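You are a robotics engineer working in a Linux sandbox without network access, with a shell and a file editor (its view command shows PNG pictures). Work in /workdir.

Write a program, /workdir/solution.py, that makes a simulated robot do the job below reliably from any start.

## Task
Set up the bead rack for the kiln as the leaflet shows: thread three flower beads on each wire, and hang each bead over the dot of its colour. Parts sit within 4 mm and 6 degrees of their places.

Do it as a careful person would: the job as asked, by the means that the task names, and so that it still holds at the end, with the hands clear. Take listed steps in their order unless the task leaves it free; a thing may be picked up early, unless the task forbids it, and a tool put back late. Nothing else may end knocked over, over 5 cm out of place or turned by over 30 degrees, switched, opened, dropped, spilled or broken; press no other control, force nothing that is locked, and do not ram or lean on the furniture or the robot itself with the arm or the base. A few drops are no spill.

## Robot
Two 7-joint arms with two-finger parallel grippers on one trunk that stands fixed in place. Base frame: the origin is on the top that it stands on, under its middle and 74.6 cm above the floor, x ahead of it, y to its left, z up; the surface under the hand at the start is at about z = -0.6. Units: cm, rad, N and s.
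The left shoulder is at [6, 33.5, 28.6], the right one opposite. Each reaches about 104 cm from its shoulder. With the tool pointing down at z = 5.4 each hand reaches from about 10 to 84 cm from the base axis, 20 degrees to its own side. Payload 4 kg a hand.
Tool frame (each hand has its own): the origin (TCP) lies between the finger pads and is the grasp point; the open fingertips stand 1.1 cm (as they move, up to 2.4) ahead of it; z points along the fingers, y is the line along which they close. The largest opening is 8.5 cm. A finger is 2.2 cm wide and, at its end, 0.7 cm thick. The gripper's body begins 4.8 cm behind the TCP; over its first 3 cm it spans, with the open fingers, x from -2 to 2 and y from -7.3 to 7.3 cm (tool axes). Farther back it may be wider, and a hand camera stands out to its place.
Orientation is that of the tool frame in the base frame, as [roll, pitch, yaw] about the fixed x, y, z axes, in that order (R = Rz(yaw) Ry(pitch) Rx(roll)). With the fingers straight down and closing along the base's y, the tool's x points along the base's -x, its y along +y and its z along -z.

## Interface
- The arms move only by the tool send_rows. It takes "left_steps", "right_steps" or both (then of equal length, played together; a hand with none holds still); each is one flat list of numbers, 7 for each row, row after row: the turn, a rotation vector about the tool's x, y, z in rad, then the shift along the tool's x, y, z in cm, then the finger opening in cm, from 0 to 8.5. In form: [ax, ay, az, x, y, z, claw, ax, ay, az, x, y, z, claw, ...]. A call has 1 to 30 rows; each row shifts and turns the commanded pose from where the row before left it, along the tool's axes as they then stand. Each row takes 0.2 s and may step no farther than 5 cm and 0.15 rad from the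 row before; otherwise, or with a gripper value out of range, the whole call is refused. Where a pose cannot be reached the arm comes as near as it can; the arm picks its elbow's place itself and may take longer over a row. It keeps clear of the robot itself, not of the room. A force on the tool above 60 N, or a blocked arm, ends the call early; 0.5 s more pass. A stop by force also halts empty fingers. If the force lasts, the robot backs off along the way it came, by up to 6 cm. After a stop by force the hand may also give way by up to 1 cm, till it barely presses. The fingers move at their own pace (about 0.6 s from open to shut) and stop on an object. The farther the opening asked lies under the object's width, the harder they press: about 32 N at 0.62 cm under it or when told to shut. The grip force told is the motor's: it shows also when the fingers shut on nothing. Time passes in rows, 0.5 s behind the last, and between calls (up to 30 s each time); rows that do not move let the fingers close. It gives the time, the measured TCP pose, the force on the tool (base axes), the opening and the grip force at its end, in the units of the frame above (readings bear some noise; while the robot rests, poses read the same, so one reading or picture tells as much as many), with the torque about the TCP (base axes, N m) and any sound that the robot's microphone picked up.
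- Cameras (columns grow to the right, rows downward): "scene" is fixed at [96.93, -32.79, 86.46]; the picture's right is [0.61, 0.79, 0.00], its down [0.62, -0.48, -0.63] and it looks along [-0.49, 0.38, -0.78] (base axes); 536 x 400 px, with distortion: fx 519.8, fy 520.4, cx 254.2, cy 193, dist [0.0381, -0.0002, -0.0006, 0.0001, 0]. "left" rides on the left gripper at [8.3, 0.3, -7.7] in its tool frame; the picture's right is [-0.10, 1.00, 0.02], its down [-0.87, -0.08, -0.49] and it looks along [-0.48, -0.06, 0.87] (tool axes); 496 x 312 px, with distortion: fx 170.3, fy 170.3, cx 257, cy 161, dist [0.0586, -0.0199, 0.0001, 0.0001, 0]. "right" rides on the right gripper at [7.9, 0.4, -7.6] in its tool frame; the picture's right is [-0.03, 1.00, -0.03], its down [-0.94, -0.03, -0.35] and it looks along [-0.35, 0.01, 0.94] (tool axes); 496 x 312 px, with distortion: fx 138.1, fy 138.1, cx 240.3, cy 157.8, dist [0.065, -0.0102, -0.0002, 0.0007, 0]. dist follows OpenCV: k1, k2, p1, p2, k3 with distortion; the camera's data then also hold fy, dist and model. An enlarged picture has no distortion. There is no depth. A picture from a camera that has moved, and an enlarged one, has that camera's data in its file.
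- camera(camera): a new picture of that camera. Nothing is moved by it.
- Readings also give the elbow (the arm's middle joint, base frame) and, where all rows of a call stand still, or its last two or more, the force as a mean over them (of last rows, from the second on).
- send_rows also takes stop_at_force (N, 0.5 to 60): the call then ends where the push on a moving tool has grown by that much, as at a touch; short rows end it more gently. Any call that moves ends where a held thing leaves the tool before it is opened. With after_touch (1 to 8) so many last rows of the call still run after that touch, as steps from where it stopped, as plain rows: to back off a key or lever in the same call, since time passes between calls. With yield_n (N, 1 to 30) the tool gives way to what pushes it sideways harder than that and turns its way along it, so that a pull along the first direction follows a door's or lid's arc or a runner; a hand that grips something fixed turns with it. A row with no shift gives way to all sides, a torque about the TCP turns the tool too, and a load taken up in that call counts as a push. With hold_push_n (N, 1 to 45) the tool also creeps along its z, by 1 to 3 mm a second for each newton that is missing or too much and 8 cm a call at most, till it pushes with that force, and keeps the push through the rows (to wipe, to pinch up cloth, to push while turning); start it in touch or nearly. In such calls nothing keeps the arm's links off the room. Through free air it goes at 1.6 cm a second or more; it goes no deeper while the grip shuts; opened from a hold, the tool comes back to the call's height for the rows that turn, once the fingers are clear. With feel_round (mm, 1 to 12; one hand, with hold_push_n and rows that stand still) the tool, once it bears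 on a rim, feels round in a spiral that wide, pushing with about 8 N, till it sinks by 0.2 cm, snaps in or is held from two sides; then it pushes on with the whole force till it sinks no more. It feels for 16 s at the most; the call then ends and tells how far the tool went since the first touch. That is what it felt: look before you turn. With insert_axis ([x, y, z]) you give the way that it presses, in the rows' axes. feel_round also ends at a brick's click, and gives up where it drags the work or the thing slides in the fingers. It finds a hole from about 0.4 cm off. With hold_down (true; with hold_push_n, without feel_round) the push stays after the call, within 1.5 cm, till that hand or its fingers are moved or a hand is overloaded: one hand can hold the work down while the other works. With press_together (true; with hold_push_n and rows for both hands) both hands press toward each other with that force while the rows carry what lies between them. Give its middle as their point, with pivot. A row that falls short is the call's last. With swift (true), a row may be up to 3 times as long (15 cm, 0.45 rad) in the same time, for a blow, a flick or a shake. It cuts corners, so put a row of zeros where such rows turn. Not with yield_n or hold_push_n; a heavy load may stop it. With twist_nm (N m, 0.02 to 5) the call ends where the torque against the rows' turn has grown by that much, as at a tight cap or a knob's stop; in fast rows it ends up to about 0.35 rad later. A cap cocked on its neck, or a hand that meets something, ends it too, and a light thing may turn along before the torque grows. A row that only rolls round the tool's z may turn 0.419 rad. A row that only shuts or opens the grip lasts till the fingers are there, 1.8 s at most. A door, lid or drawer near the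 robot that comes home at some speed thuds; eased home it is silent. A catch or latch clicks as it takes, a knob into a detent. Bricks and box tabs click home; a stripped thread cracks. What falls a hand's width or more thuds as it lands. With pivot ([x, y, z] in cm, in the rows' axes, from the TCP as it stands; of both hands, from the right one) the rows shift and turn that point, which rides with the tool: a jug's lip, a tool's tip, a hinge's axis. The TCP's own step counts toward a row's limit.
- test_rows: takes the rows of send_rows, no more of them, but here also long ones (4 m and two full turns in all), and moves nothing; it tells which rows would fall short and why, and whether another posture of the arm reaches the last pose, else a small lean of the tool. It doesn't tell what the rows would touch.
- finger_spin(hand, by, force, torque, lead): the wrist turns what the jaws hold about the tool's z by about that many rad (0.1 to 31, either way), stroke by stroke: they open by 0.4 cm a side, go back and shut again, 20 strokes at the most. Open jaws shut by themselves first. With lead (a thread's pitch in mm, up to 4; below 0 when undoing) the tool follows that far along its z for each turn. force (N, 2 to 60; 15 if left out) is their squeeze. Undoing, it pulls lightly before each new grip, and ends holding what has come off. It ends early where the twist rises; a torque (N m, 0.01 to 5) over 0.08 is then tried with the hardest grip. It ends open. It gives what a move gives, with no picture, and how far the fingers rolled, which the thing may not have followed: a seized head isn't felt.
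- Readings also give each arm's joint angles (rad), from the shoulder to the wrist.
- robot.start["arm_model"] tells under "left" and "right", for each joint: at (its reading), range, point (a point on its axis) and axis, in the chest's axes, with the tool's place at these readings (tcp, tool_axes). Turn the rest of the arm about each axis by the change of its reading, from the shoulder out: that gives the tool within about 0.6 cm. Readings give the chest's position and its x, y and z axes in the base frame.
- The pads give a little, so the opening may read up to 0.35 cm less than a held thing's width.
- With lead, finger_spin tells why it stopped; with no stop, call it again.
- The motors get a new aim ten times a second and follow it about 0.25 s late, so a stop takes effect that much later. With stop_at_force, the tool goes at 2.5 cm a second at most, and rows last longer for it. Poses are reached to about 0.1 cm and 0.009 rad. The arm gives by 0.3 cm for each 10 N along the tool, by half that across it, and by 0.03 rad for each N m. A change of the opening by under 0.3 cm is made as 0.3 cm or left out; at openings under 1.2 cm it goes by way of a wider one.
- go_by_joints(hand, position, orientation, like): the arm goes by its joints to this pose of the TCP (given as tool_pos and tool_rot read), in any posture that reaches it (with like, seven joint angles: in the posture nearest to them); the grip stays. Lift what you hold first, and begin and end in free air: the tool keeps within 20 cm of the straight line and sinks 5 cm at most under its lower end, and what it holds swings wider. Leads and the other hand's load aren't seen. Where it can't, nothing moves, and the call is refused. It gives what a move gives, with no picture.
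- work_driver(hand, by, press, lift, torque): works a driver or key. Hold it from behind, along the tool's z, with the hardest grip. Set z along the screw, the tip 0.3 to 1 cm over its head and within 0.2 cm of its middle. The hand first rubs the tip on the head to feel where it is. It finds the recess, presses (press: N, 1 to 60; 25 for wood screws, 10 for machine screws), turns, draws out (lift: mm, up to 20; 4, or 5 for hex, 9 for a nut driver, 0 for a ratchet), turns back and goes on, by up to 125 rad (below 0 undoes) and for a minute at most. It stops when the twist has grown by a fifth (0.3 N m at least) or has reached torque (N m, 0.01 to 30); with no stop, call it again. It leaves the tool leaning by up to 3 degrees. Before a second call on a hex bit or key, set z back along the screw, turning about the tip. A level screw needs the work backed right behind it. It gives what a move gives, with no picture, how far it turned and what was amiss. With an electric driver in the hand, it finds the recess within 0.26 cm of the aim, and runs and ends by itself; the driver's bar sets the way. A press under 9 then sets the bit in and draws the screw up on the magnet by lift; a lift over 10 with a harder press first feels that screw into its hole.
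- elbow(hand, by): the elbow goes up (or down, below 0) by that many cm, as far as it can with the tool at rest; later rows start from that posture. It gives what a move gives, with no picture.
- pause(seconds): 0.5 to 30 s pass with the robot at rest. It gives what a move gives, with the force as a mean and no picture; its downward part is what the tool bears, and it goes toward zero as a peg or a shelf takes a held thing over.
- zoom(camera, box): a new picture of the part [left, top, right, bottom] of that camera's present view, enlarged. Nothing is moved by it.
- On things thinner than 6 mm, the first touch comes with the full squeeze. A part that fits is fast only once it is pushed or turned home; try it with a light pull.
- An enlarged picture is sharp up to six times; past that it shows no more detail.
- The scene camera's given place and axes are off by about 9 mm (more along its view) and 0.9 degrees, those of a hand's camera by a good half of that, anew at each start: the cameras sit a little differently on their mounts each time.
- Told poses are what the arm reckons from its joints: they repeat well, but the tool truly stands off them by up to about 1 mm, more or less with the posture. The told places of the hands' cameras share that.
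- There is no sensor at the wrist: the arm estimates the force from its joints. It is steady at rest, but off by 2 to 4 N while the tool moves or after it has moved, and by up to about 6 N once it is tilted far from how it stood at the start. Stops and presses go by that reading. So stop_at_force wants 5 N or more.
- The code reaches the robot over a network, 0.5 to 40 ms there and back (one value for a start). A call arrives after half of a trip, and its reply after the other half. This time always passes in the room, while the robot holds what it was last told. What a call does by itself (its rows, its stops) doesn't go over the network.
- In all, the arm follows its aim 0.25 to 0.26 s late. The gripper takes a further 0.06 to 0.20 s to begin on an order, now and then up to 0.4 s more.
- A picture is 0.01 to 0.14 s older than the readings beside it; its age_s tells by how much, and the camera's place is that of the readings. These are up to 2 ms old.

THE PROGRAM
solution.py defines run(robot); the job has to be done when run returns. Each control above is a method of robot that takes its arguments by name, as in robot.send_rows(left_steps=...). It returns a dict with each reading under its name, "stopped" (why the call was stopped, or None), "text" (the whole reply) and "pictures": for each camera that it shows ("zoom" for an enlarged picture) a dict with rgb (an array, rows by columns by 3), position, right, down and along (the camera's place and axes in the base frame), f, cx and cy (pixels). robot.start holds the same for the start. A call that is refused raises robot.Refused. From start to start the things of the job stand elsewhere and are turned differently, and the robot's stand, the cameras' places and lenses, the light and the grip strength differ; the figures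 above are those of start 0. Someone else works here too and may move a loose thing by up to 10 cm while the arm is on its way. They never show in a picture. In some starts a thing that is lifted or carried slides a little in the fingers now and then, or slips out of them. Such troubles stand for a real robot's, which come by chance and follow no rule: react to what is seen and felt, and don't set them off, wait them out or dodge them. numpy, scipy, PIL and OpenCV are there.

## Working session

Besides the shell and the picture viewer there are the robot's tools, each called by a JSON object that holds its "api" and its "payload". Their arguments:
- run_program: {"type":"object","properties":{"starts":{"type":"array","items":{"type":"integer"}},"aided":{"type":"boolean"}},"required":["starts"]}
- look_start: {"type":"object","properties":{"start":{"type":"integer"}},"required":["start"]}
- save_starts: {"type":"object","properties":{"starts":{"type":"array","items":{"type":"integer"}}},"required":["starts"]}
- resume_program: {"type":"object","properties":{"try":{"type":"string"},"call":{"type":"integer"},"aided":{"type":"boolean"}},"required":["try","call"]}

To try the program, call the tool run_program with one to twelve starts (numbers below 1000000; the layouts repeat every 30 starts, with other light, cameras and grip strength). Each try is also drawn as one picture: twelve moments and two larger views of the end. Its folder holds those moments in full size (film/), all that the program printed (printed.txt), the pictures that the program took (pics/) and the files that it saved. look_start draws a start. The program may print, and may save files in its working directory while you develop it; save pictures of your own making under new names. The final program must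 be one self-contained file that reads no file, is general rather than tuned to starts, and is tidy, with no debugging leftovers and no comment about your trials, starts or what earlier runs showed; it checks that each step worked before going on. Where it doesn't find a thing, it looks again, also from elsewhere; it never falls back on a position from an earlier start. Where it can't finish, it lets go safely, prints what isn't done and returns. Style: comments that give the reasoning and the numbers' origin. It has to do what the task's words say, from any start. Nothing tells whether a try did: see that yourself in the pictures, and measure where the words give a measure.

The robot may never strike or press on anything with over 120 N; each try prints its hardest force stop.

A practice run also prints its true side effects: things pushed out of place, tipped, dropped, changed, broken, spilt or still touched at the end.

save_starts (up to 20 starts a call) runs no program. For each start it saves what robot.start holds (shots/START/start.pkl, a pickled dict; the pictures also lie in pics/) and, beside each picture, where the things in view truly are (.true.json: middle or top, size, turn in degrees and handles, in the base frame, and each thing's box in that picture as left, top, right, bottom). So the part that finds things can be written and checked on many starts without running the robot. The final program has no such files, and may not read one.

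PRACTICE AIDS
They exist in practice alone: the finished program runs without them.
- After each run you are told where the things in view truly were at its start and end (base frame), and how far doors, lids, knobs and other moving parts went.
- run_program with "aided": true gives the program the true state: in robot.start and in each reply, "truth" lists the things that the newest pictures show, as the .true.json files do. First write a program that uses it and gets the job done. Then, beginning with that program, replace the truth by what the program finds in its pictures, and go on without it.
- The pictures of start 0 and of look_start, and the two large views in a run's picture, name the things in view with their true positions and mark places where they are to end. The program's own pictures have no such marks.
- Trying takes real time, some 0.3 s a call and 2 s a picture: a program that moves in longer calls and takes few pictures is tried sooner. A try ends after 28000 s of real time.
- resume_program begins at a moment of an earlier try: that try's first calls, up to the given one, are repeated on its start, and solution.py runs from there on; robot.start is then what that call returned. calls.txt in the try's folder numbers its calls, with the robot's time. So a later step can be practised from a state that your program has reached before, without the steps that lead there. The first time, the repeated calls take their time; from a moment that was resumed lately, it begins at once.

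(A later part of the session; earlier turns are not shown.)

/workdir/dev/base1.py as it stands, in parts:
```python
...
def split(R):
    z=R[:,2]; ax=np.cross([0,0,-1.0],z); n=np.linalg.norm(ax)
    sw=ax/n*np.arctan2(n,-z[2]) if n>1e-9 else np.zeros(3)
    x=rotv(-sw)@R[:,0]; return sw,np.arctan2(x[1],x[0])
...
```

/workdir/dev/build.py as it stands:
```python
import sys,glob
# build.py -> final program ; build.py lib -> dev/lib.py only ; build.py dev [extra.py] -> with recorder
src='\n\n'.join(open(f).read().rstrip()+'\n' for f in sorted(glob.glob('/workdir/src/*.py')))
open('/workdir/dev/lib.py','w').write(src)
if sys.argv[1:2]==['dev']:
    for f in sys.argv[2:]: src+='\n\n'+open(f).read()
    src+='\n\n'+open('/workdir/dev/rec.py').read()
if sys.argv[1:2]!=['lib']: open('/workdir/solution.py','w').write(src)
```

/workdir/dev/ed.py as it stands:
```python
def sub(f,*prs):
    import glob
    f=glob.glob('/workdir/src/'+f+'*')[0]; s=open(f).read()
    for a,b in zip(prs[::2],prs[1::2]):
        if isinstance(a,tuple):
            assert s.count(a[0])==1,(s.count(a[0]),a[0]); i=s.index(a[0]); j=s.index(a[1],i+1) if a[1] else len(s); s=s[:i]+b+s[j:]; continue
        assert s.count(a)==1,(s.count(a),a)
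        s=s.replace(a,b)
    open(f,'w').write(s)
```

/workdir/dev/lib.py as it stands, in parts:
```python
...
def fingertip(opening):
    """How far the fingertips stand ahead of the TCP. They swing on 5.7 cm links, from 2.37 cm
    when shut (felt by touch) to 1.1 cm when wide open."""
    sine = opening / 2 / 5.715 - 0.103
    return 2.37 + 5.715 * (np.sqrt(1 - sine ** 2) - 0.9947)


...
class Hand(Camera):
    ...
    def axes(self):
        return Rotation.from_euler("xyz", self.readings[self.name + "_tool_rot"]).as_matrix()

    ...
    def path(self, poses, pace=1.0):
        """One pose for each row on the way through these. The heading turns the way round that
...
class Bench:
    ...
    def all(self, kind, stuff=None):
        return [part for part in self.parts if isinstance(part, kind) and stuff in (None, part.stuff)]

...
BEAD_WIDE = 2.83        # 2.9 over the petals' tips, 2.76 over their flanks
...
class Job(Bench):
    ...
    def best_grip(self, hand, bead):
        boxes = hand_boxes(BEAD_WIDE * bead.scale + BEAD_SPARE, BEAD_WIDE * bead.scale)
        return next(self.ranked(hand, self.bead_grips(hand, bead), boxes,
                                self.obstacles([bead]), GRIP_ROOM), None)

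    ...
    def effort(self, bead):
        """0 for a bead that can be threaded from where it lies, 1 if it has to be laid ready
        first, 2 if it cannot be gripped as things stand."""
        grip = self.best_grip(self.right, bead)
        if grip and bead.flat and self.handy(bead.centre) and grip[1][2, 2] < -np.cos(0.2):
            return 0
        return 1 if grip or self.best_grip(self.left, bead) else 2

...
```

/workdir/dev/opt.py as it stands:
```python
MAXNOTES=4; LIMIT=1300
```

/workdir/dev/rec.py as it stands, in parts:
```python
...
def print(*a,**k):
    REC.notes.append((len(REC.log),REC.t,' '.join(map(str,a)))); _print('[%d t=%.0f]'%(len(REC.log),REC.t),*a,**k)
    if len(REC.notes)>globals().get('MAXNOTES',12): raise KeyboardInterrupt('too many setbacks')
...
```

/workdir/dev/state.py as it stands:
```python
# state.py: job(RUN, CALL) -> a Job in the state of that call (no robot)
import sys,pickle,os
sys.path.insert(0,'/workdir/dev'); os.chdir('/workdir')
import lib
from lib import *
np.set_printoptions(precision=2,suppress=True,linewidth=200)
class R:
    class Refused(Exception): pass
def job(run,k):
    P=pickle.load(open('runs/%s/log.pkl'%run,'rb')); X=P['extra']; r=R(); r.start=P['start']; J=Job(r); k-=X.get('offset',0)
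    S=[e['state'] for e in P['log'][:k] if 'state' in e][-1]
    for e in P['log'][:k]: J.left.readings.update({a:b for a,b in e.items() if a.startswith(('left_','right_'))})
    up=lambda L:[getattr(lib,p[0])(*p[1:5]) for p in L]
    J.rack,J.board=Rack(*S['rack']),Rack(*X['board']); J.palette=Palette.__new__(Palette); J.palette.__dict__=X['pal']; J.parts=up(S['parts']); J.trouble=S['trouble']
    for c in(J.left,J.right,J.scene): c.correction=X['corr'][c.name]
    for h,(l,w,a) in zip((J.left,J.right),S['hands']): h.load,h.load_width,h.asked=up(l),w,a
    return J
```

```bash
cd /workdir && python3 - <<'EOF'
import sys; sys.path.insert(0,'/workdir/dev')
from ed import sub
sub('50','''            for depth in (0.5, 0.25, 0):
                pos = bead.centre - axes[:, 2] * (fingertip(BEAD_WIDE) - depth * bead.scale)
                options.append((cost + 4 * (0.5 - depth), pos, axes))
''','''            for depth, aside in product((0.5, 0.25, 0), (0, 0.6, -0.6)):
                pos = bead.centre - axes @ [aside, 0, fingertip(BEAD_WIDE) - depth * bead.scale]
                options.append((cost + 4 * (0.5 - depth) + 6 * abs(aside), pos, axes))
''','''so that the hole stays free. Upright and deep
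        is best."""''','''so that the hole stays free. Upright, deep
        and in the middle of the pads is best."""''')
EOF
python3 dev/build.py lib; python3 - <<'EOF'
import sys,time; sys.path.insert(0,'/workdir/dev')
from state import *
J=job('019_start7',256)
for b in J.all(Bead):
    t=time.time(); e=J.effort(b); t=time.time()-t
    g=J.best_grip(J.right,b) or J.best_grip(J.left,b)
    print(b.stuff,b.centre,e,'%.2f s'%t,g and ((b.centre-g[0])@g[1],g[1][:,2]))
EOF
cat src/30_things.py
```

```text
pink [51.24 -9.51  1.03] 1 0.03 s (array([0.  , 0.  , 1.85]), array([ 0.,  0., -1.]))
pink [ 10.42 -15.41   1.03] 1 0.08 s (array([ 0.  , -0.  ,  2.34]), array([-0.26, -0.14, -0.96]))
pink [ 19.81 -29.21   1.03] 1 0.05 s (array([-0.  , -0.  ,  2.34]), array([-0.47, -0.11, -0.88]))
blue [  9.07 -19.66   1.03] 1 0.05 s (array([ 0.  , -0.  ,  2.34]), array([-0.35, -0.33, -0.88]))
yellow [ 25.79 -31.78   1.03] 1 0.03 s (array([ 0. , -0. ,  2.1]), array([-0.29, -0.07, -0.96]))
yellow [72.71  5.26  0.51] 1 0.09 s (array([0.6 , 0.  , 1.85]), array([ 0.21, -0.  , -0.98]))
blue [ 35.74 -19.13   1.03] 0 0.02 s (array([0.  , 0.  , 1.85]), array([ 0.,  0., -1.]))
blue [ 29.49 -16.84   1.03] 0 0.03 s (array([0.  , 0.  , 1.85]), array([ 0.,  0., -1.]))
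yellow [ 27.69 -10.64   1.03] 0 0.03 s (array([0.  , 0.  , 1.85]), array([ 0.,  0., -1.]))
class Part:
    """A loose part. Its x axis runs along a plate or wire, and through a bead's hole.

    A part is measured by laying pairs of probes across the edges that a camera would see, and
    seeking the pose in which most pairs have the part's stuff on their inner side only.
    """

    AXIS = np.array([1.0, 0.0, 0.0])
    landmark = [0, 0, 0]    # the middle of what is measured
    either_way = 0.0        # what an edge counts for when it is brighter outside

    def __init__(self, stuff, scale, centre, axes):
        self.stuff, self.scale, self.centre, self.axes = stuff, scale, centre, axes
        self.match = 0.0

    @property
    def axis(self):
        return self.axes[:, 0]

    @property
    def found(self):
        return self.match > self.sure

    def at(self, points):
        return self.centre + self.scale * np.asarray(points, float) @ self.axes.T

    def posed(self, centre, axes=None):
        return type(self)(self.stuff, self.scale, centre, self.axes if axes is None else axes)

    def reversed(self):
        return self.posed(self.centre, self.axes * [-1, -1, 1])

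    def seen_from(self, pos, axes):
        """The part in the axes of a hand with this pose."""
        return self.posed((self.centre - pos) @ axes, axes.T @ self.axes)

    def coincides(self, other, within=1.0):
        """Whether two sightings can only be of one part."""
        gap = (other.centre - self.centre) * [1, 1, 0.5]
        return other.stuff == self.stuff and np.linalg.norm(gap) < within

    def play(self):
        """The shifts and turns by which a measured part may still be off, or have been nudged."""
        return 0.8 * self.axes.T[:2], 0.06 * self.axes.T[2]

    def settled(self, floor, pictures, palette):
        """The part as it would come to rest, where that is surer than its measured pose."""
        return self

    def beads_on(self, pictures, palette):
        """The beads that the pictures show threaded on it."""
        return []

    def fitted(self, pictures, palette, shifts, turns=()):
        """The part in the pose that matches the pictures best. It may lie off the present one by
        any share of each shift and of each turn (a rotation vector), either way."""
        images = [palette.likeness(picture.tones, self.stuff) for picture in pictures]
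        freedom = block_diag(np.reshape(shifts, (-1, 3)), np.reshape(turns, (-1, 3)))
        travel = np.linalg.norm(freedom * np.repeat([1, self.reach], 3), axis=1)

        def poses(shares):
            change = np.atleast_2d(shares) @ freedom
            return (self.centre + change[:, :3],
                    Rotation.from_rotvec(change[:, 3:]).as_matrix() @ self.axes)

        def match(shares, gap):
            centres, axes = poses(shares)
            total, count = 0, 0
            for picture, image in zip(pictures, images):
                eyes = (picture.eye - centres)[:, None] @ axes / self.scale
                *pair, weight = self.probes(eyes, gap)
                inner, outer = (centres[:, None] + self.scale * side @ axes.transpose(0, 2, 1)
                                for side in pair)
                step = np.tanh(2 * (picture.sample(image, inner) - picture.sample(image, outer)))
                step += (1 + self.either_way) * np.maximum(-step, 0) * bool(self.either_way)
                seen = picture.shows(outer)
                total += np.sum(step * weight * seen, axis=1)
                count += np.sum(weight * np.where(seen, 1, 0.3), axis=1)
            return total / count

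        # Differential evolution, with the probes closing in on the edges as it settles.
        random = np.random.default_rng(0)
        trials = np.vstack([0 * travel, random.uniform(-1, 1, (300 * len(travel), len(travel)))])
        for gap in np.geomspace(0.4, 0.05, 30):
            # Where the pictures leave it open, the present pose is preferred.
            best = trials[np.argsort(0.02 * np.sum(trials ** 2, 1) - match(trials, gap))[:20]]
            a, b, c = best[random.integers(20, size=(3, 100))]
            jitter = random.normal(size=a.shape) * np.minimum(0.2 * gap / travel, 0.3)
            trials = np.vstack([best, np.clip(a + 0.7 * (b - c) + jitter, -1, 1)])
        found = self.posed(*(each[0] for each in poses(np.median(best, axis=0))))
        found.match = match(np.median(best, axis=0), 0.15)[0]
        return found


class Bead(Part):
    name, reach, sure, sure_close = "bead", BEAD_RADIUS, 0.62, 0.45

    @property
    def flat(self):
        return abs(self.axis[2]) > np.cos(0.3)      # the axis is measured to 0.2 rad

    def doubt(self):
        return np.diag([1.6, 1.6, 2.0]), 1.6 * self.axes.T[1:]

    def play(self):
        return 0.8 * LEVEL, []

    def outline(self):
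        return self.centre + 2.5 * np.vstack([LEVEL, -LEVEL])

    def settled(self, floor, pictures, palette):
        # A bead may overhang an edge, so the level next above counts as well.
        for height in floor + self.scale * (BEAD_THICK / 2 + np.array([0, BOARD_THICK])):
            if self.flat and abs(self.centre[2] - height) < 0.55:
                lying = self.posed(np.r_[self.centre[:2], height], frame(UP))
                return lying.fitted(pictures, palette, 0.4 * LEVEL)
        return self

    def probes(self, eyes, gap):
        """The outline of a drum with rounded edges, which the petals fill to 0.4 mm but for the
        narrow cuts between them, and the mouth of the hole."""
        rounding, radius, half = 0.35, BEAD_RADIUS, 0.66
        sight = unit(eyes)
        facing = sight[..., :1]
        near = np.where(facing < 0, -1, 1)
        spokes = circle(32)
        out = near * unit(np.cross(np.cross(self.AXIS, spokes), sight))
        rim = ((radius - rounding) * spokes + rounding * out
               + (half - rounding) * np.tanh(50 * out[..., :1]) * self.AXIS)
        flank = unit(np.cross(self.AXIS, sight)) * np.repeat([[-1], [1]], 4, axis=0)
        side = radius * flank + np.tile([-0.36, -0.12, 0.12, 0.36], 2)[:, None] * self.AXIS
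        mouth = BEAD_MOUTH * spokes + near * BEAD_THICK / 2 * self.AXIS
        # The wall between mouth and valleys is only 6 mm wide.
        inner = [rim - gap * out, side - gap * flank, mouth + min(gap, 0.3) * spokes]
        outer = [rim + gap * out, side + gap * flank, mouth - min(gap, 0.3) * spokes]
        square = np.abs(facing[:, 0])
        weight = np.repeat(np.hstack([square ** 0, np.sqrt(1 - square ** 2), square]),
                           [32, 8, 32], axis=1)
        return np.concatenate(inner, 1), np.concatenate(outer, 1), weight

    def body(self):
        return self.at(np.vstack([BEAD_RADIUS * circle(16) + x * self.AXIS for x in (-0.6, 0.6)]))


class ThreadedBead(Bead):
    """A bead on a level wire, seen from above. Its faces lie in shade, so the lit band of its rim
    tells its place three times better than its outline does."""

    def probes(self, eyes, gap):
        near = unit(eyes * [0, 1, 1])
        flank = np.cross(self.AXIS, near)
        angles = np.tile(np.linspace(-0.9, 0.9, 10), 2)[:, None]
        face = np.repeat([[-1], [1]], 10, axis=0) * self.AXIS
        arcs = ((BEAD_RADIUS + BEAD_VALLEY) / 2 * (np.cos(angles) * near + np.sin(angles) * flank)
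                + 0.67 * face)
        aside = flank * np.repeat([[-1], [1]], 4, axis=0)
        sides = 1.4 * aside + np.tile([-0.36, -0.12, 0.12, 0.36], 2)[:, None] * self.AXIS
        wide = max(gap, 0.15)       # either a petal or a valley may be at the side
        return (np.hstack([arcs - gap * face, sides - wide * aside]),
                np.hstack([arcs + gap * face, sides + wide * aside]), 1.0)


class Wire(Part):
    name, reach, sure, sure_close = "wire", WIRE_LONG / 2, 0.45, 0.25
    shown_from = -9.6

    def doubt(self):
        """Along its z, the line of sight, it may be anywhere from the bench to the rack's top."""
        return self.axes.T * [[4], [0.7], [6]], self.axes.T[1:] * [[0.6], [0.05]]

    def coincides(self, other, within=1.0):
        along, *aside = (other.centre - self.centre) @ self.axes
        return other.stuff == self.stuff and np.linalg.norm([along / 4, *aside]) < within

    def settled(self, floor, pictures, palette):
        lying = floor + WIRE_RADIUS * self.scale
        if self.centre[2] < lying + 0.3:
            return self.posed(np.r_[self.centre[:2], lying], frame(level(bearing(self.axis))))
        return self.posed(self.centre, frame(self.axis))

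    def beads_on(self, pictures, palette):
        guesses = [ThreadedBead(colour, self.scale, self.at([0, 0, -BEAD_SAG]), self.axes)
                   for colour in COLOURS]
        beads = [bead.fitted(pictures, palette, self.axes.T[:2] * [[9], [0.3]]) for bead in guesses]
        return [bead for bead in beads if bead.found]

    def outline(self):
        return self.at(block((-11, 11), 0, 0, step=5.5))

    def along(self, part):
        """How far along the wire a part is, from its middle."""
        return (part.centre - self.centre) @ self.axis

    def carries(self, bead):
        aside = bead.centre - self.centre - self.along(bead) * self.axis
        return (np.linalg.norm(aside) < 0.7 and abs(self.along(bead)) < self.reach
                and abs(bead.axis @ self.axis) > 0.7)

    def hinders(self, bead):
        """By how much it is in the way of fingers round a loose bead, which reach out 3.3 cm."""
        along, aside, _ = (bead.centre - self.centre) @ frame(self.axis)
        return max(0, 3.3 - np.hypot(max(abs(along) - self.reach * self.scale, 0), aside))

    def covers(self, bead):
        """Whether lifting the bead would lift the wire too."""
        over = self.centre + self.along(bead) * self.axis
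        return self.hinders(bead) > 3.3 - BEAD_RADIUS - 2 * WIRE_RADIUS and over[2] > bead.centre[2]

    def probes(self, eyes, gap):
        """The flanks and the ends, which are half balls."""
        line = np.linspace(self.shown_from, 9.6, 25)[:, None] * self.AXIS
        flank = unit(np.cross(self.AXIS, eyes))
        way = np.repeat([[-1], [1]], 3, axis=0) * self.AXIS
        balls = (WIRE_LONG / 2 - WIRE_RADIUS) * way
        sight = unit(eyes - balls)
        onward = unit(np.cross(np.cross(sight, way), sight))
        out = np.hstack([flank * np.repeat([[-1], [1]], 25, axis=0),
                         unit(onward + flank * np.tile([-0.5, 0, 0.5], 2)[:, None])])
        core = np.vstack([line, line, balls])
        weight = np.repeat([1, 2], [50, 6]) * (core[:, 0] > self.shown_from - 1)
        return core + max(WIRE_RADIUS - gap, 0) * out, core + (WIRE_RADIUS + gap) * out, weight

    def body(self):
        return self.at(block((-10, 10), (-WIRE_RADIUS, WIRE_RADIUS), WIRE_RADIUS))


class Tip(Wire):
    """A wire of which only the front third shows, ahead of fingers and beads."""

    shown_from, sure = 3.5, 0.7
    either_way = 0.8        # it gleams, and is seen against the dark bench


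class Plate(Part):
    """Its z axis points to the notched edge."""

    name, reach, sure, sure_close = "plate", PLATE_LONG / 2, 0.75, 0.45
    landmark = [0, 0, PLATE_HIGH / 2]
    either_way = 0.5        # the hand's shadow can make it darker than the board

    def doubt(self):
        return np.diag([1.4, 1.4, 2.0]), 0.12 * self.axes.T[1:]

    def outline(self):
        return self.at(block((-8, 8), 0, PLATE_HIGH / 2, step=4))

    def probes(self, eyes, gap):
        """The four lands of the notched edge, its ends, and the dark throats of the notches."""
        top, half = PLATE_HIGH / 2, PLATE_THICK / 2
        lands = np.r_[1.1:4:0.7, 6.1, 6.7]
        inner, outer = [], []
        for side in (-1, 1):
            for x in np.r_[lands, -lands]:
                inner.append([x, side * (half - gap), top])
                outer.append([x, side * (half + gap), top])
            for y in (-0.4, 0, 0.4):
                inner.append([side * (PLATE_LONG / 2 - gap), y, top])
                outer.append([side * (PLATE_LONG / 2 + gap), y, top])
                for x in np.array([-1, 0, 1]) * DOT_PITCH[1]:
                    inner.append([x + side * (NOTCH_THROAT / 2 + gap), y, top - 0.65])
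                    outer.append([x + side * max(NOTCH_THROAT / 2 - gap, 0), y, top - 0.65])
        return np.array(inner), np.array(outer), 1.0

    def body(self):
        return self.at(block((-7, 7), (-0.7, 0.7), (-3.3, 3.3), step=0.7))


class FallenPlate(Plate):
    """A plate on its face. Its z axis points up from that, and its y axis to the notched edge."""

    landmark = [0, 0, PLATE_THICK / 2]
    either_way = 0.0

    def doubt(self):
        return np.diag([1.6, 1.6, 2.0]), self.axes.T * [[0.5], [0.25], [0.15]]

    def outline(self):
        return self.at(block((-8, 8), (-4, 4), 0, step=8))

    def probes(self, eyes, gap):
        """The outline of the upper face. Only the notches tell which way round it lies."""
        end, top = PLATE_LONG / 2, PLATE_HIGH / 2
        edges = []      # a point of the outline, and the way out from it
        for side in (-1, 1):
            edges += [[side * x, y, 0, np.sign(y)] for x in (1.3, 2.5, 3.7, 6.4) for y in (-top, top)]
            edges += [[side * end, y, side, 0] for y in np.linspace(-2.8, 2.8, 5)]
            for x in np.array([-1, 0, 1]) * DOT_PITCH[1]:
                edges += [[x + side * (NOTCH_MOUTH + NOTCH_THROAT) / 4, top - 0.33, -0.8 * side, 0.6],
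                          [x + side * NOTCH_THROAT / 2, top - 0.9, -side, 0]]
        points, out = np.insert(np.hsplit(np.array(edges), 2), 2, 0, axis=2)
        return points + self.landmark - gap * out, points + self.landmark + gap * out, 1.0

    def body(self):
        return self.at(block((-7, 7), (-3.3, 3.3), (-0.7, 0.7), step=0.7))


def disc(radius):
    return cv2.getStructuringElement(cv2.MORPH_ELLIPSE, (2 * round(radius) + 1,) * 2)


def peaks(strength, least, apart):
    """The indices of a map's peaks, strongest first."""
    strength = strength.copy()
    while strength.max() > least:
        index = np.unravel_index(strength.argmax(), strength.shape)
        yield index
        cv2.circle(strength, (int(index[1]), int(index[0])), round(apart), 0, -1)


def bench(rack, height, step):
    """A level grid over all that lies between the leaflet and the bench's front edge."""
    return sheet(rack.at(0, 1, height), rack.u, rack.v, 61, 25, step)


def spot_beads(pictures, palette, board, rack):
    """Bead-sized patches of bead colour, the most distinct first."""
    step = 0.125
    grid = bench(board, 0.4, step)       # midway between beads on the board and beside it
    beads = []
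    for colour in COLOURS:
        strength = np.zeros(grid.shape[:2], np.float32)
        for picture in pictures:
            seen = picture.shows(grid).astype(np.uint8)
            left, top, width, height = cv2.boundingRect(seen)
            if min(width, height) < 3 / step:
                continue
            window = np.s_[top:top + height, left:left + width]
            tones = picture.sample(picture.tones, grid[window])
            image = blur(palette.likeness(tones, colour), 1)
            coloured = np.float32(palette.unlike(blur(tones, 1), colour) < 1.1) * seen[window]
            for place in picture.onto(rack.dots(), grid[0, 0, 2]):
                coloured[np.linalg.norm(grid[window] - place, axis=2) < 1.2 * DOT_RADIUS] = 0
            # Fill the hole, then drop what is thinner than a bead that stands on its rim.
            image = cv2.morphologyEx(image, cv2.MORPH_CLOSE, disc(0.6 / step))
            image = cv2.morphologyEx(image, cv2.MORPH_OPEN, disc(0.4 / step))
            around = np.sort([shift(image, spoke[1:] * 2.1 / step, order=0, mode="nearest")
                              for spoke in circle(12)], axis=0)[-3]
            kernel = np.float32(disc(1.3 / step))
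            filled = cv2.filter2D(coloured, -1, kernel / kernel.sum())
            own = np.tanh(image - around) * filled * (filled > 0.35) * seen[window]
            strength[window] = np.maximum(strength[window], blur(own, 0.25 / step))
        for index in peaks(strength, 0.2, 2.2 / step):
            beads.append(Bead(colour, rack.scale, grid[index], frame(UP)))
            beads[-1].match = strength[index]
    return sorted(beads, key=lambda bead: -bead.match)


def spot_level(model, pictures, palette, board, width):
    """Parts that lie level at about the model's height, the most distinct first. The model's
    probes, turned every way, are slid over a plan view that keeps details of about this width."""
    step, half = 0.125, 88
    grid = bench(board, board.local(model.at(model.landmark))[2], step)
    total, count = np.zeros((2, *grid.shape[:2]), np.float32)
    for picture in pictures:
        image = picture.sample(palette.likeness(picture.tones, model.stuff), grid)
        seen = picture.shows(grid)
        total += seen * np.tanh(3 * (blur(image, 0.8) - blur(image, 0.7 * width / step)))
        count += seen
    image = total / np.maximum(count, 1)
    pair = [model.at(side).reshape(-1, 3) - model.centre
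            for side in model.probes(np.array([[1000 * UP]]), 0.25)[:2]]
    spins, scores = [turn(angle * UP) for angle in np.arange(0, 2 * np.pi, 0.05)], []
    for spin in spins:
        kernel = np.zeros((2 * half + 1,) * 2, np.float32)
        for points, sign in zip(pair, (1, -1)):
            cells = np.rint(np.array([board.v, board.u]) @ spin @ points.T / step).astype(int)
            np.add.at(kernel, tuple(cells + half), sign / len(points) / 2)
        scores.append(cv2.filter2D(image, -1, kernel))
    strength, best = np.max(scores, axis=0), np.argmax(scores, axis=0)
    parts = []
    for index in islice(peaks(strength, 0.25, 2.5 / step), 10):
        part = model.posed(np.r_[grid[index][:2], model.centre[2]], spins[best[index]] @ model.axes)
        if not any(part.coincides(other, 2) for other in parts):
            parts.append(part.fitted(pictures, palette, part.axes.T[:2] * [[2], [0.5]], 0.06 * UP))
    return sorted(parts, key=lambda part: -part.match)


def spot_plates(pictures, palette, board, rack):
    for kind, height in ((Plate, PLATE_HIGH / 2), (FallenPlate, PLATE_THICK)):
        model = kind("wood", board.scale, board.at(0, 0, height), np.eye(3))
        yield from (plate for plate in spot_level(model, pictures, palette, board, PLATE_THICK)
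                    if plate.match > 0.6)


def spot_wires(pictures, palette, board, rack):
    model = Wire("steel", board.scale, board.at(0, 0, WIRE_RESTING), np.eye(3))
    return [wire.posed(wire.centre, frame(wire.axis, pictures[0].eye - wire.centre))
            for wire in spot_level(model, pictures, palette, board, 2 * WIRE_RADIUS) if wire.found]
```

```bash
cd /workdir && cat > dev/margins.py <<'EOF'
# margins.py RUNPREFIX : weakest matches by step, retries etc.
import sys,glob,pickle,collections,numpy as np
M=collections.defaultdict(list)
for d in sorted(sum([glob.glob('/workdir/runs/%s*/log.pkl'%p) for p in sys.argv[1:]],[])):
    P=pickle.load(open(d,'rb')); X=P['extra']; n=d.split('/')[-2]; L=P['log']
    c=collections.Counter()
    for e in L:
        s=e['stack']
        if e['call']=='send_rows' and 'feel' in s and 'thread' in s: c['thread']+=1
        if e['call']=='send_rows' and s[-3:-1]==['slide','grip'] or s[-4:-2]==['slide','grip']: c['slide']+=.5
        if e['call']=='send_rows' and 'set_down' in s and 'release' in s and 'grip' in s: c['laid']+=1
        if e['call']=='zoom': c['pics']+=1
    F=max(np.linalg.norm(e.get(h+'_ft_force',[0])) for e in L for h in('left','right'))
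    print(n,'t=%.0f'%L[-1]['t'],dict(c),'F%.0f'%F,[(i,m[9:50]) for i,t,m in X['notes'] if 'set up' not in m])
    for f in X['fits']:
        s=[x for x in f['stack'] if x not in('persist','make_row','string_row','<listcomp>')]
        if 'spot_level' in s: continue
        k=(f['b'][0],'>'.join(s[-1:]) if s[-1]!='beads_on' else s[-2]+'>beads_on')
        M[k].append((round(float(f['b'][5]),2),n.split('start')[1],f['i']))
for k,v in sorted(M.items()):
    v.sort(); print(k,len(v),'med %.2f'%v[len(v)//2][0],' '.join('%.2f@%s:%d'%x for x in v[:6]))
EOF
python3 dev/margins.py 019; python3 dev/build.py dev dev/opt.py
```

```text
019_start15 t=805 {'pics': 148, 'laid': 10, 'thread': 9, 'slide': 14.0} F5 []
019_start16 t=794 {'pics': 136, 'thread': 9, 'slide': 15.0, 'laid': 8} F4 []
019_start18 t=744 {'pics': 137, 'thread': 9, 'slide': 12.0, 'laid': 7} F4 []
019_start2 t=798 {'pics': 146, 'laid': 11, 'thread': 9, 'slide': 13.0} F4 []
019_start20 t=758 {'pics': 140, 'laid': 8, 'thread': 9, 'slide': 15.0} F5 []
019_start22 t=707 {'pics': 143, 'thread': 9, 'slide': 13.0, 'laid': 7} F10 [(329, 'a part slipped out of the left hand.')]
019_start23 t=733 {'pics': 147, 'thread': 9, 'slide': 12.0, 'laid': 9} F5 [(200, 'a bead is not where it was.')]
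019_start27 t=675 {'pics': 127, 'thread': 9, 'slide': 12.0, 'laid': 5} F5 []
019_start3 t=715 {'pics': 134, 'laid': 5, 'thread': 9, 'slide': 14.0} F3 []
019_start7 t=1300 {'pics': 274, 'laid': 72} F4 [(610, 'the beads keep getting out of hand.'), (1021, 'the beads keep getting out of hand.'), (1432, 'the beads keep getting out of hand.')]
('Bead', 'expect_bead') 81 med 0.95 0.81@22:230 0.82@23:639 0.84@22:454 0.85@22:619 0.86@16:617 0.87@22:439
('Bead', 'inspect') 236 med 0.94 0.31@18:185 0.42@18:182 0.74@15:163 0.80@22:165 0.80@3:172 0.85@23:144
('Bead', 'settled') 224 med 0.93 0.73@15:163 0.81@23:176 0.81@3:172 0.84@16:189 0.87@2:157 0.88@2:151
('Bead', 'take') 226 med 0.88 0.08@23:200 0.53@22:324 0.64@23:628 0.69@22:519 0.69@23:540 0.71@23:228
('Bead', 'thread') 81 med 0.84 0.57@23:634 0.64@23:449 0.70@22:449 0.71@2:270 0.71@2:476 0.71@23:234
('Plate', 'inspect') 40 med 0.99 0.88@23:88 0.92@23:68 0.93@15:67 0.93@27:66 0.94@27:60 0.94@3:108
('Plate', 'remeasure') 60 med 0.84 0.60@2:97 0.74@27:76 0.77@27:76 0.78@27:76 0.80@20:101 0.80@20:101
('Plate', 'take') 20 med 0.95 0.83@20:93 0.87@16:76 0.89@23:91 0.90@2:69 0.91@27:89 0.92@23:71
('ThreadedBead', 'measure_row>beads_on') 495 med 0.98 0.64@20:694 0.70@20:670 0.75@20:682 0.76@20:700 0.78@22:709 0.84@15:757
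('Tip', 'thread') 81 med 0.99 0.97@22:211 0.97@23:248 0.98@15:282 0.98@15:296 0.98@15:455 0.98@15:671
('Wire', 'find_wires') 30 med 0.95 0.84@23:116 0.87@18:118 0.87@23:116 0.88@20:119 0.89@20:119 0.89@20:119
('Wire', 'measure_row') 165 med 0.76 0.61@18:454 0.61@20:700 0.62@23:468 0.63@23:292 0.63@23:480 0.63@23:492
('Wire', 'take') 29 med 0.89 0.79@20:578 0.82@20:382 0.84@2:430 0.86@20:222 0.86@23:188 0.87@27:188
```

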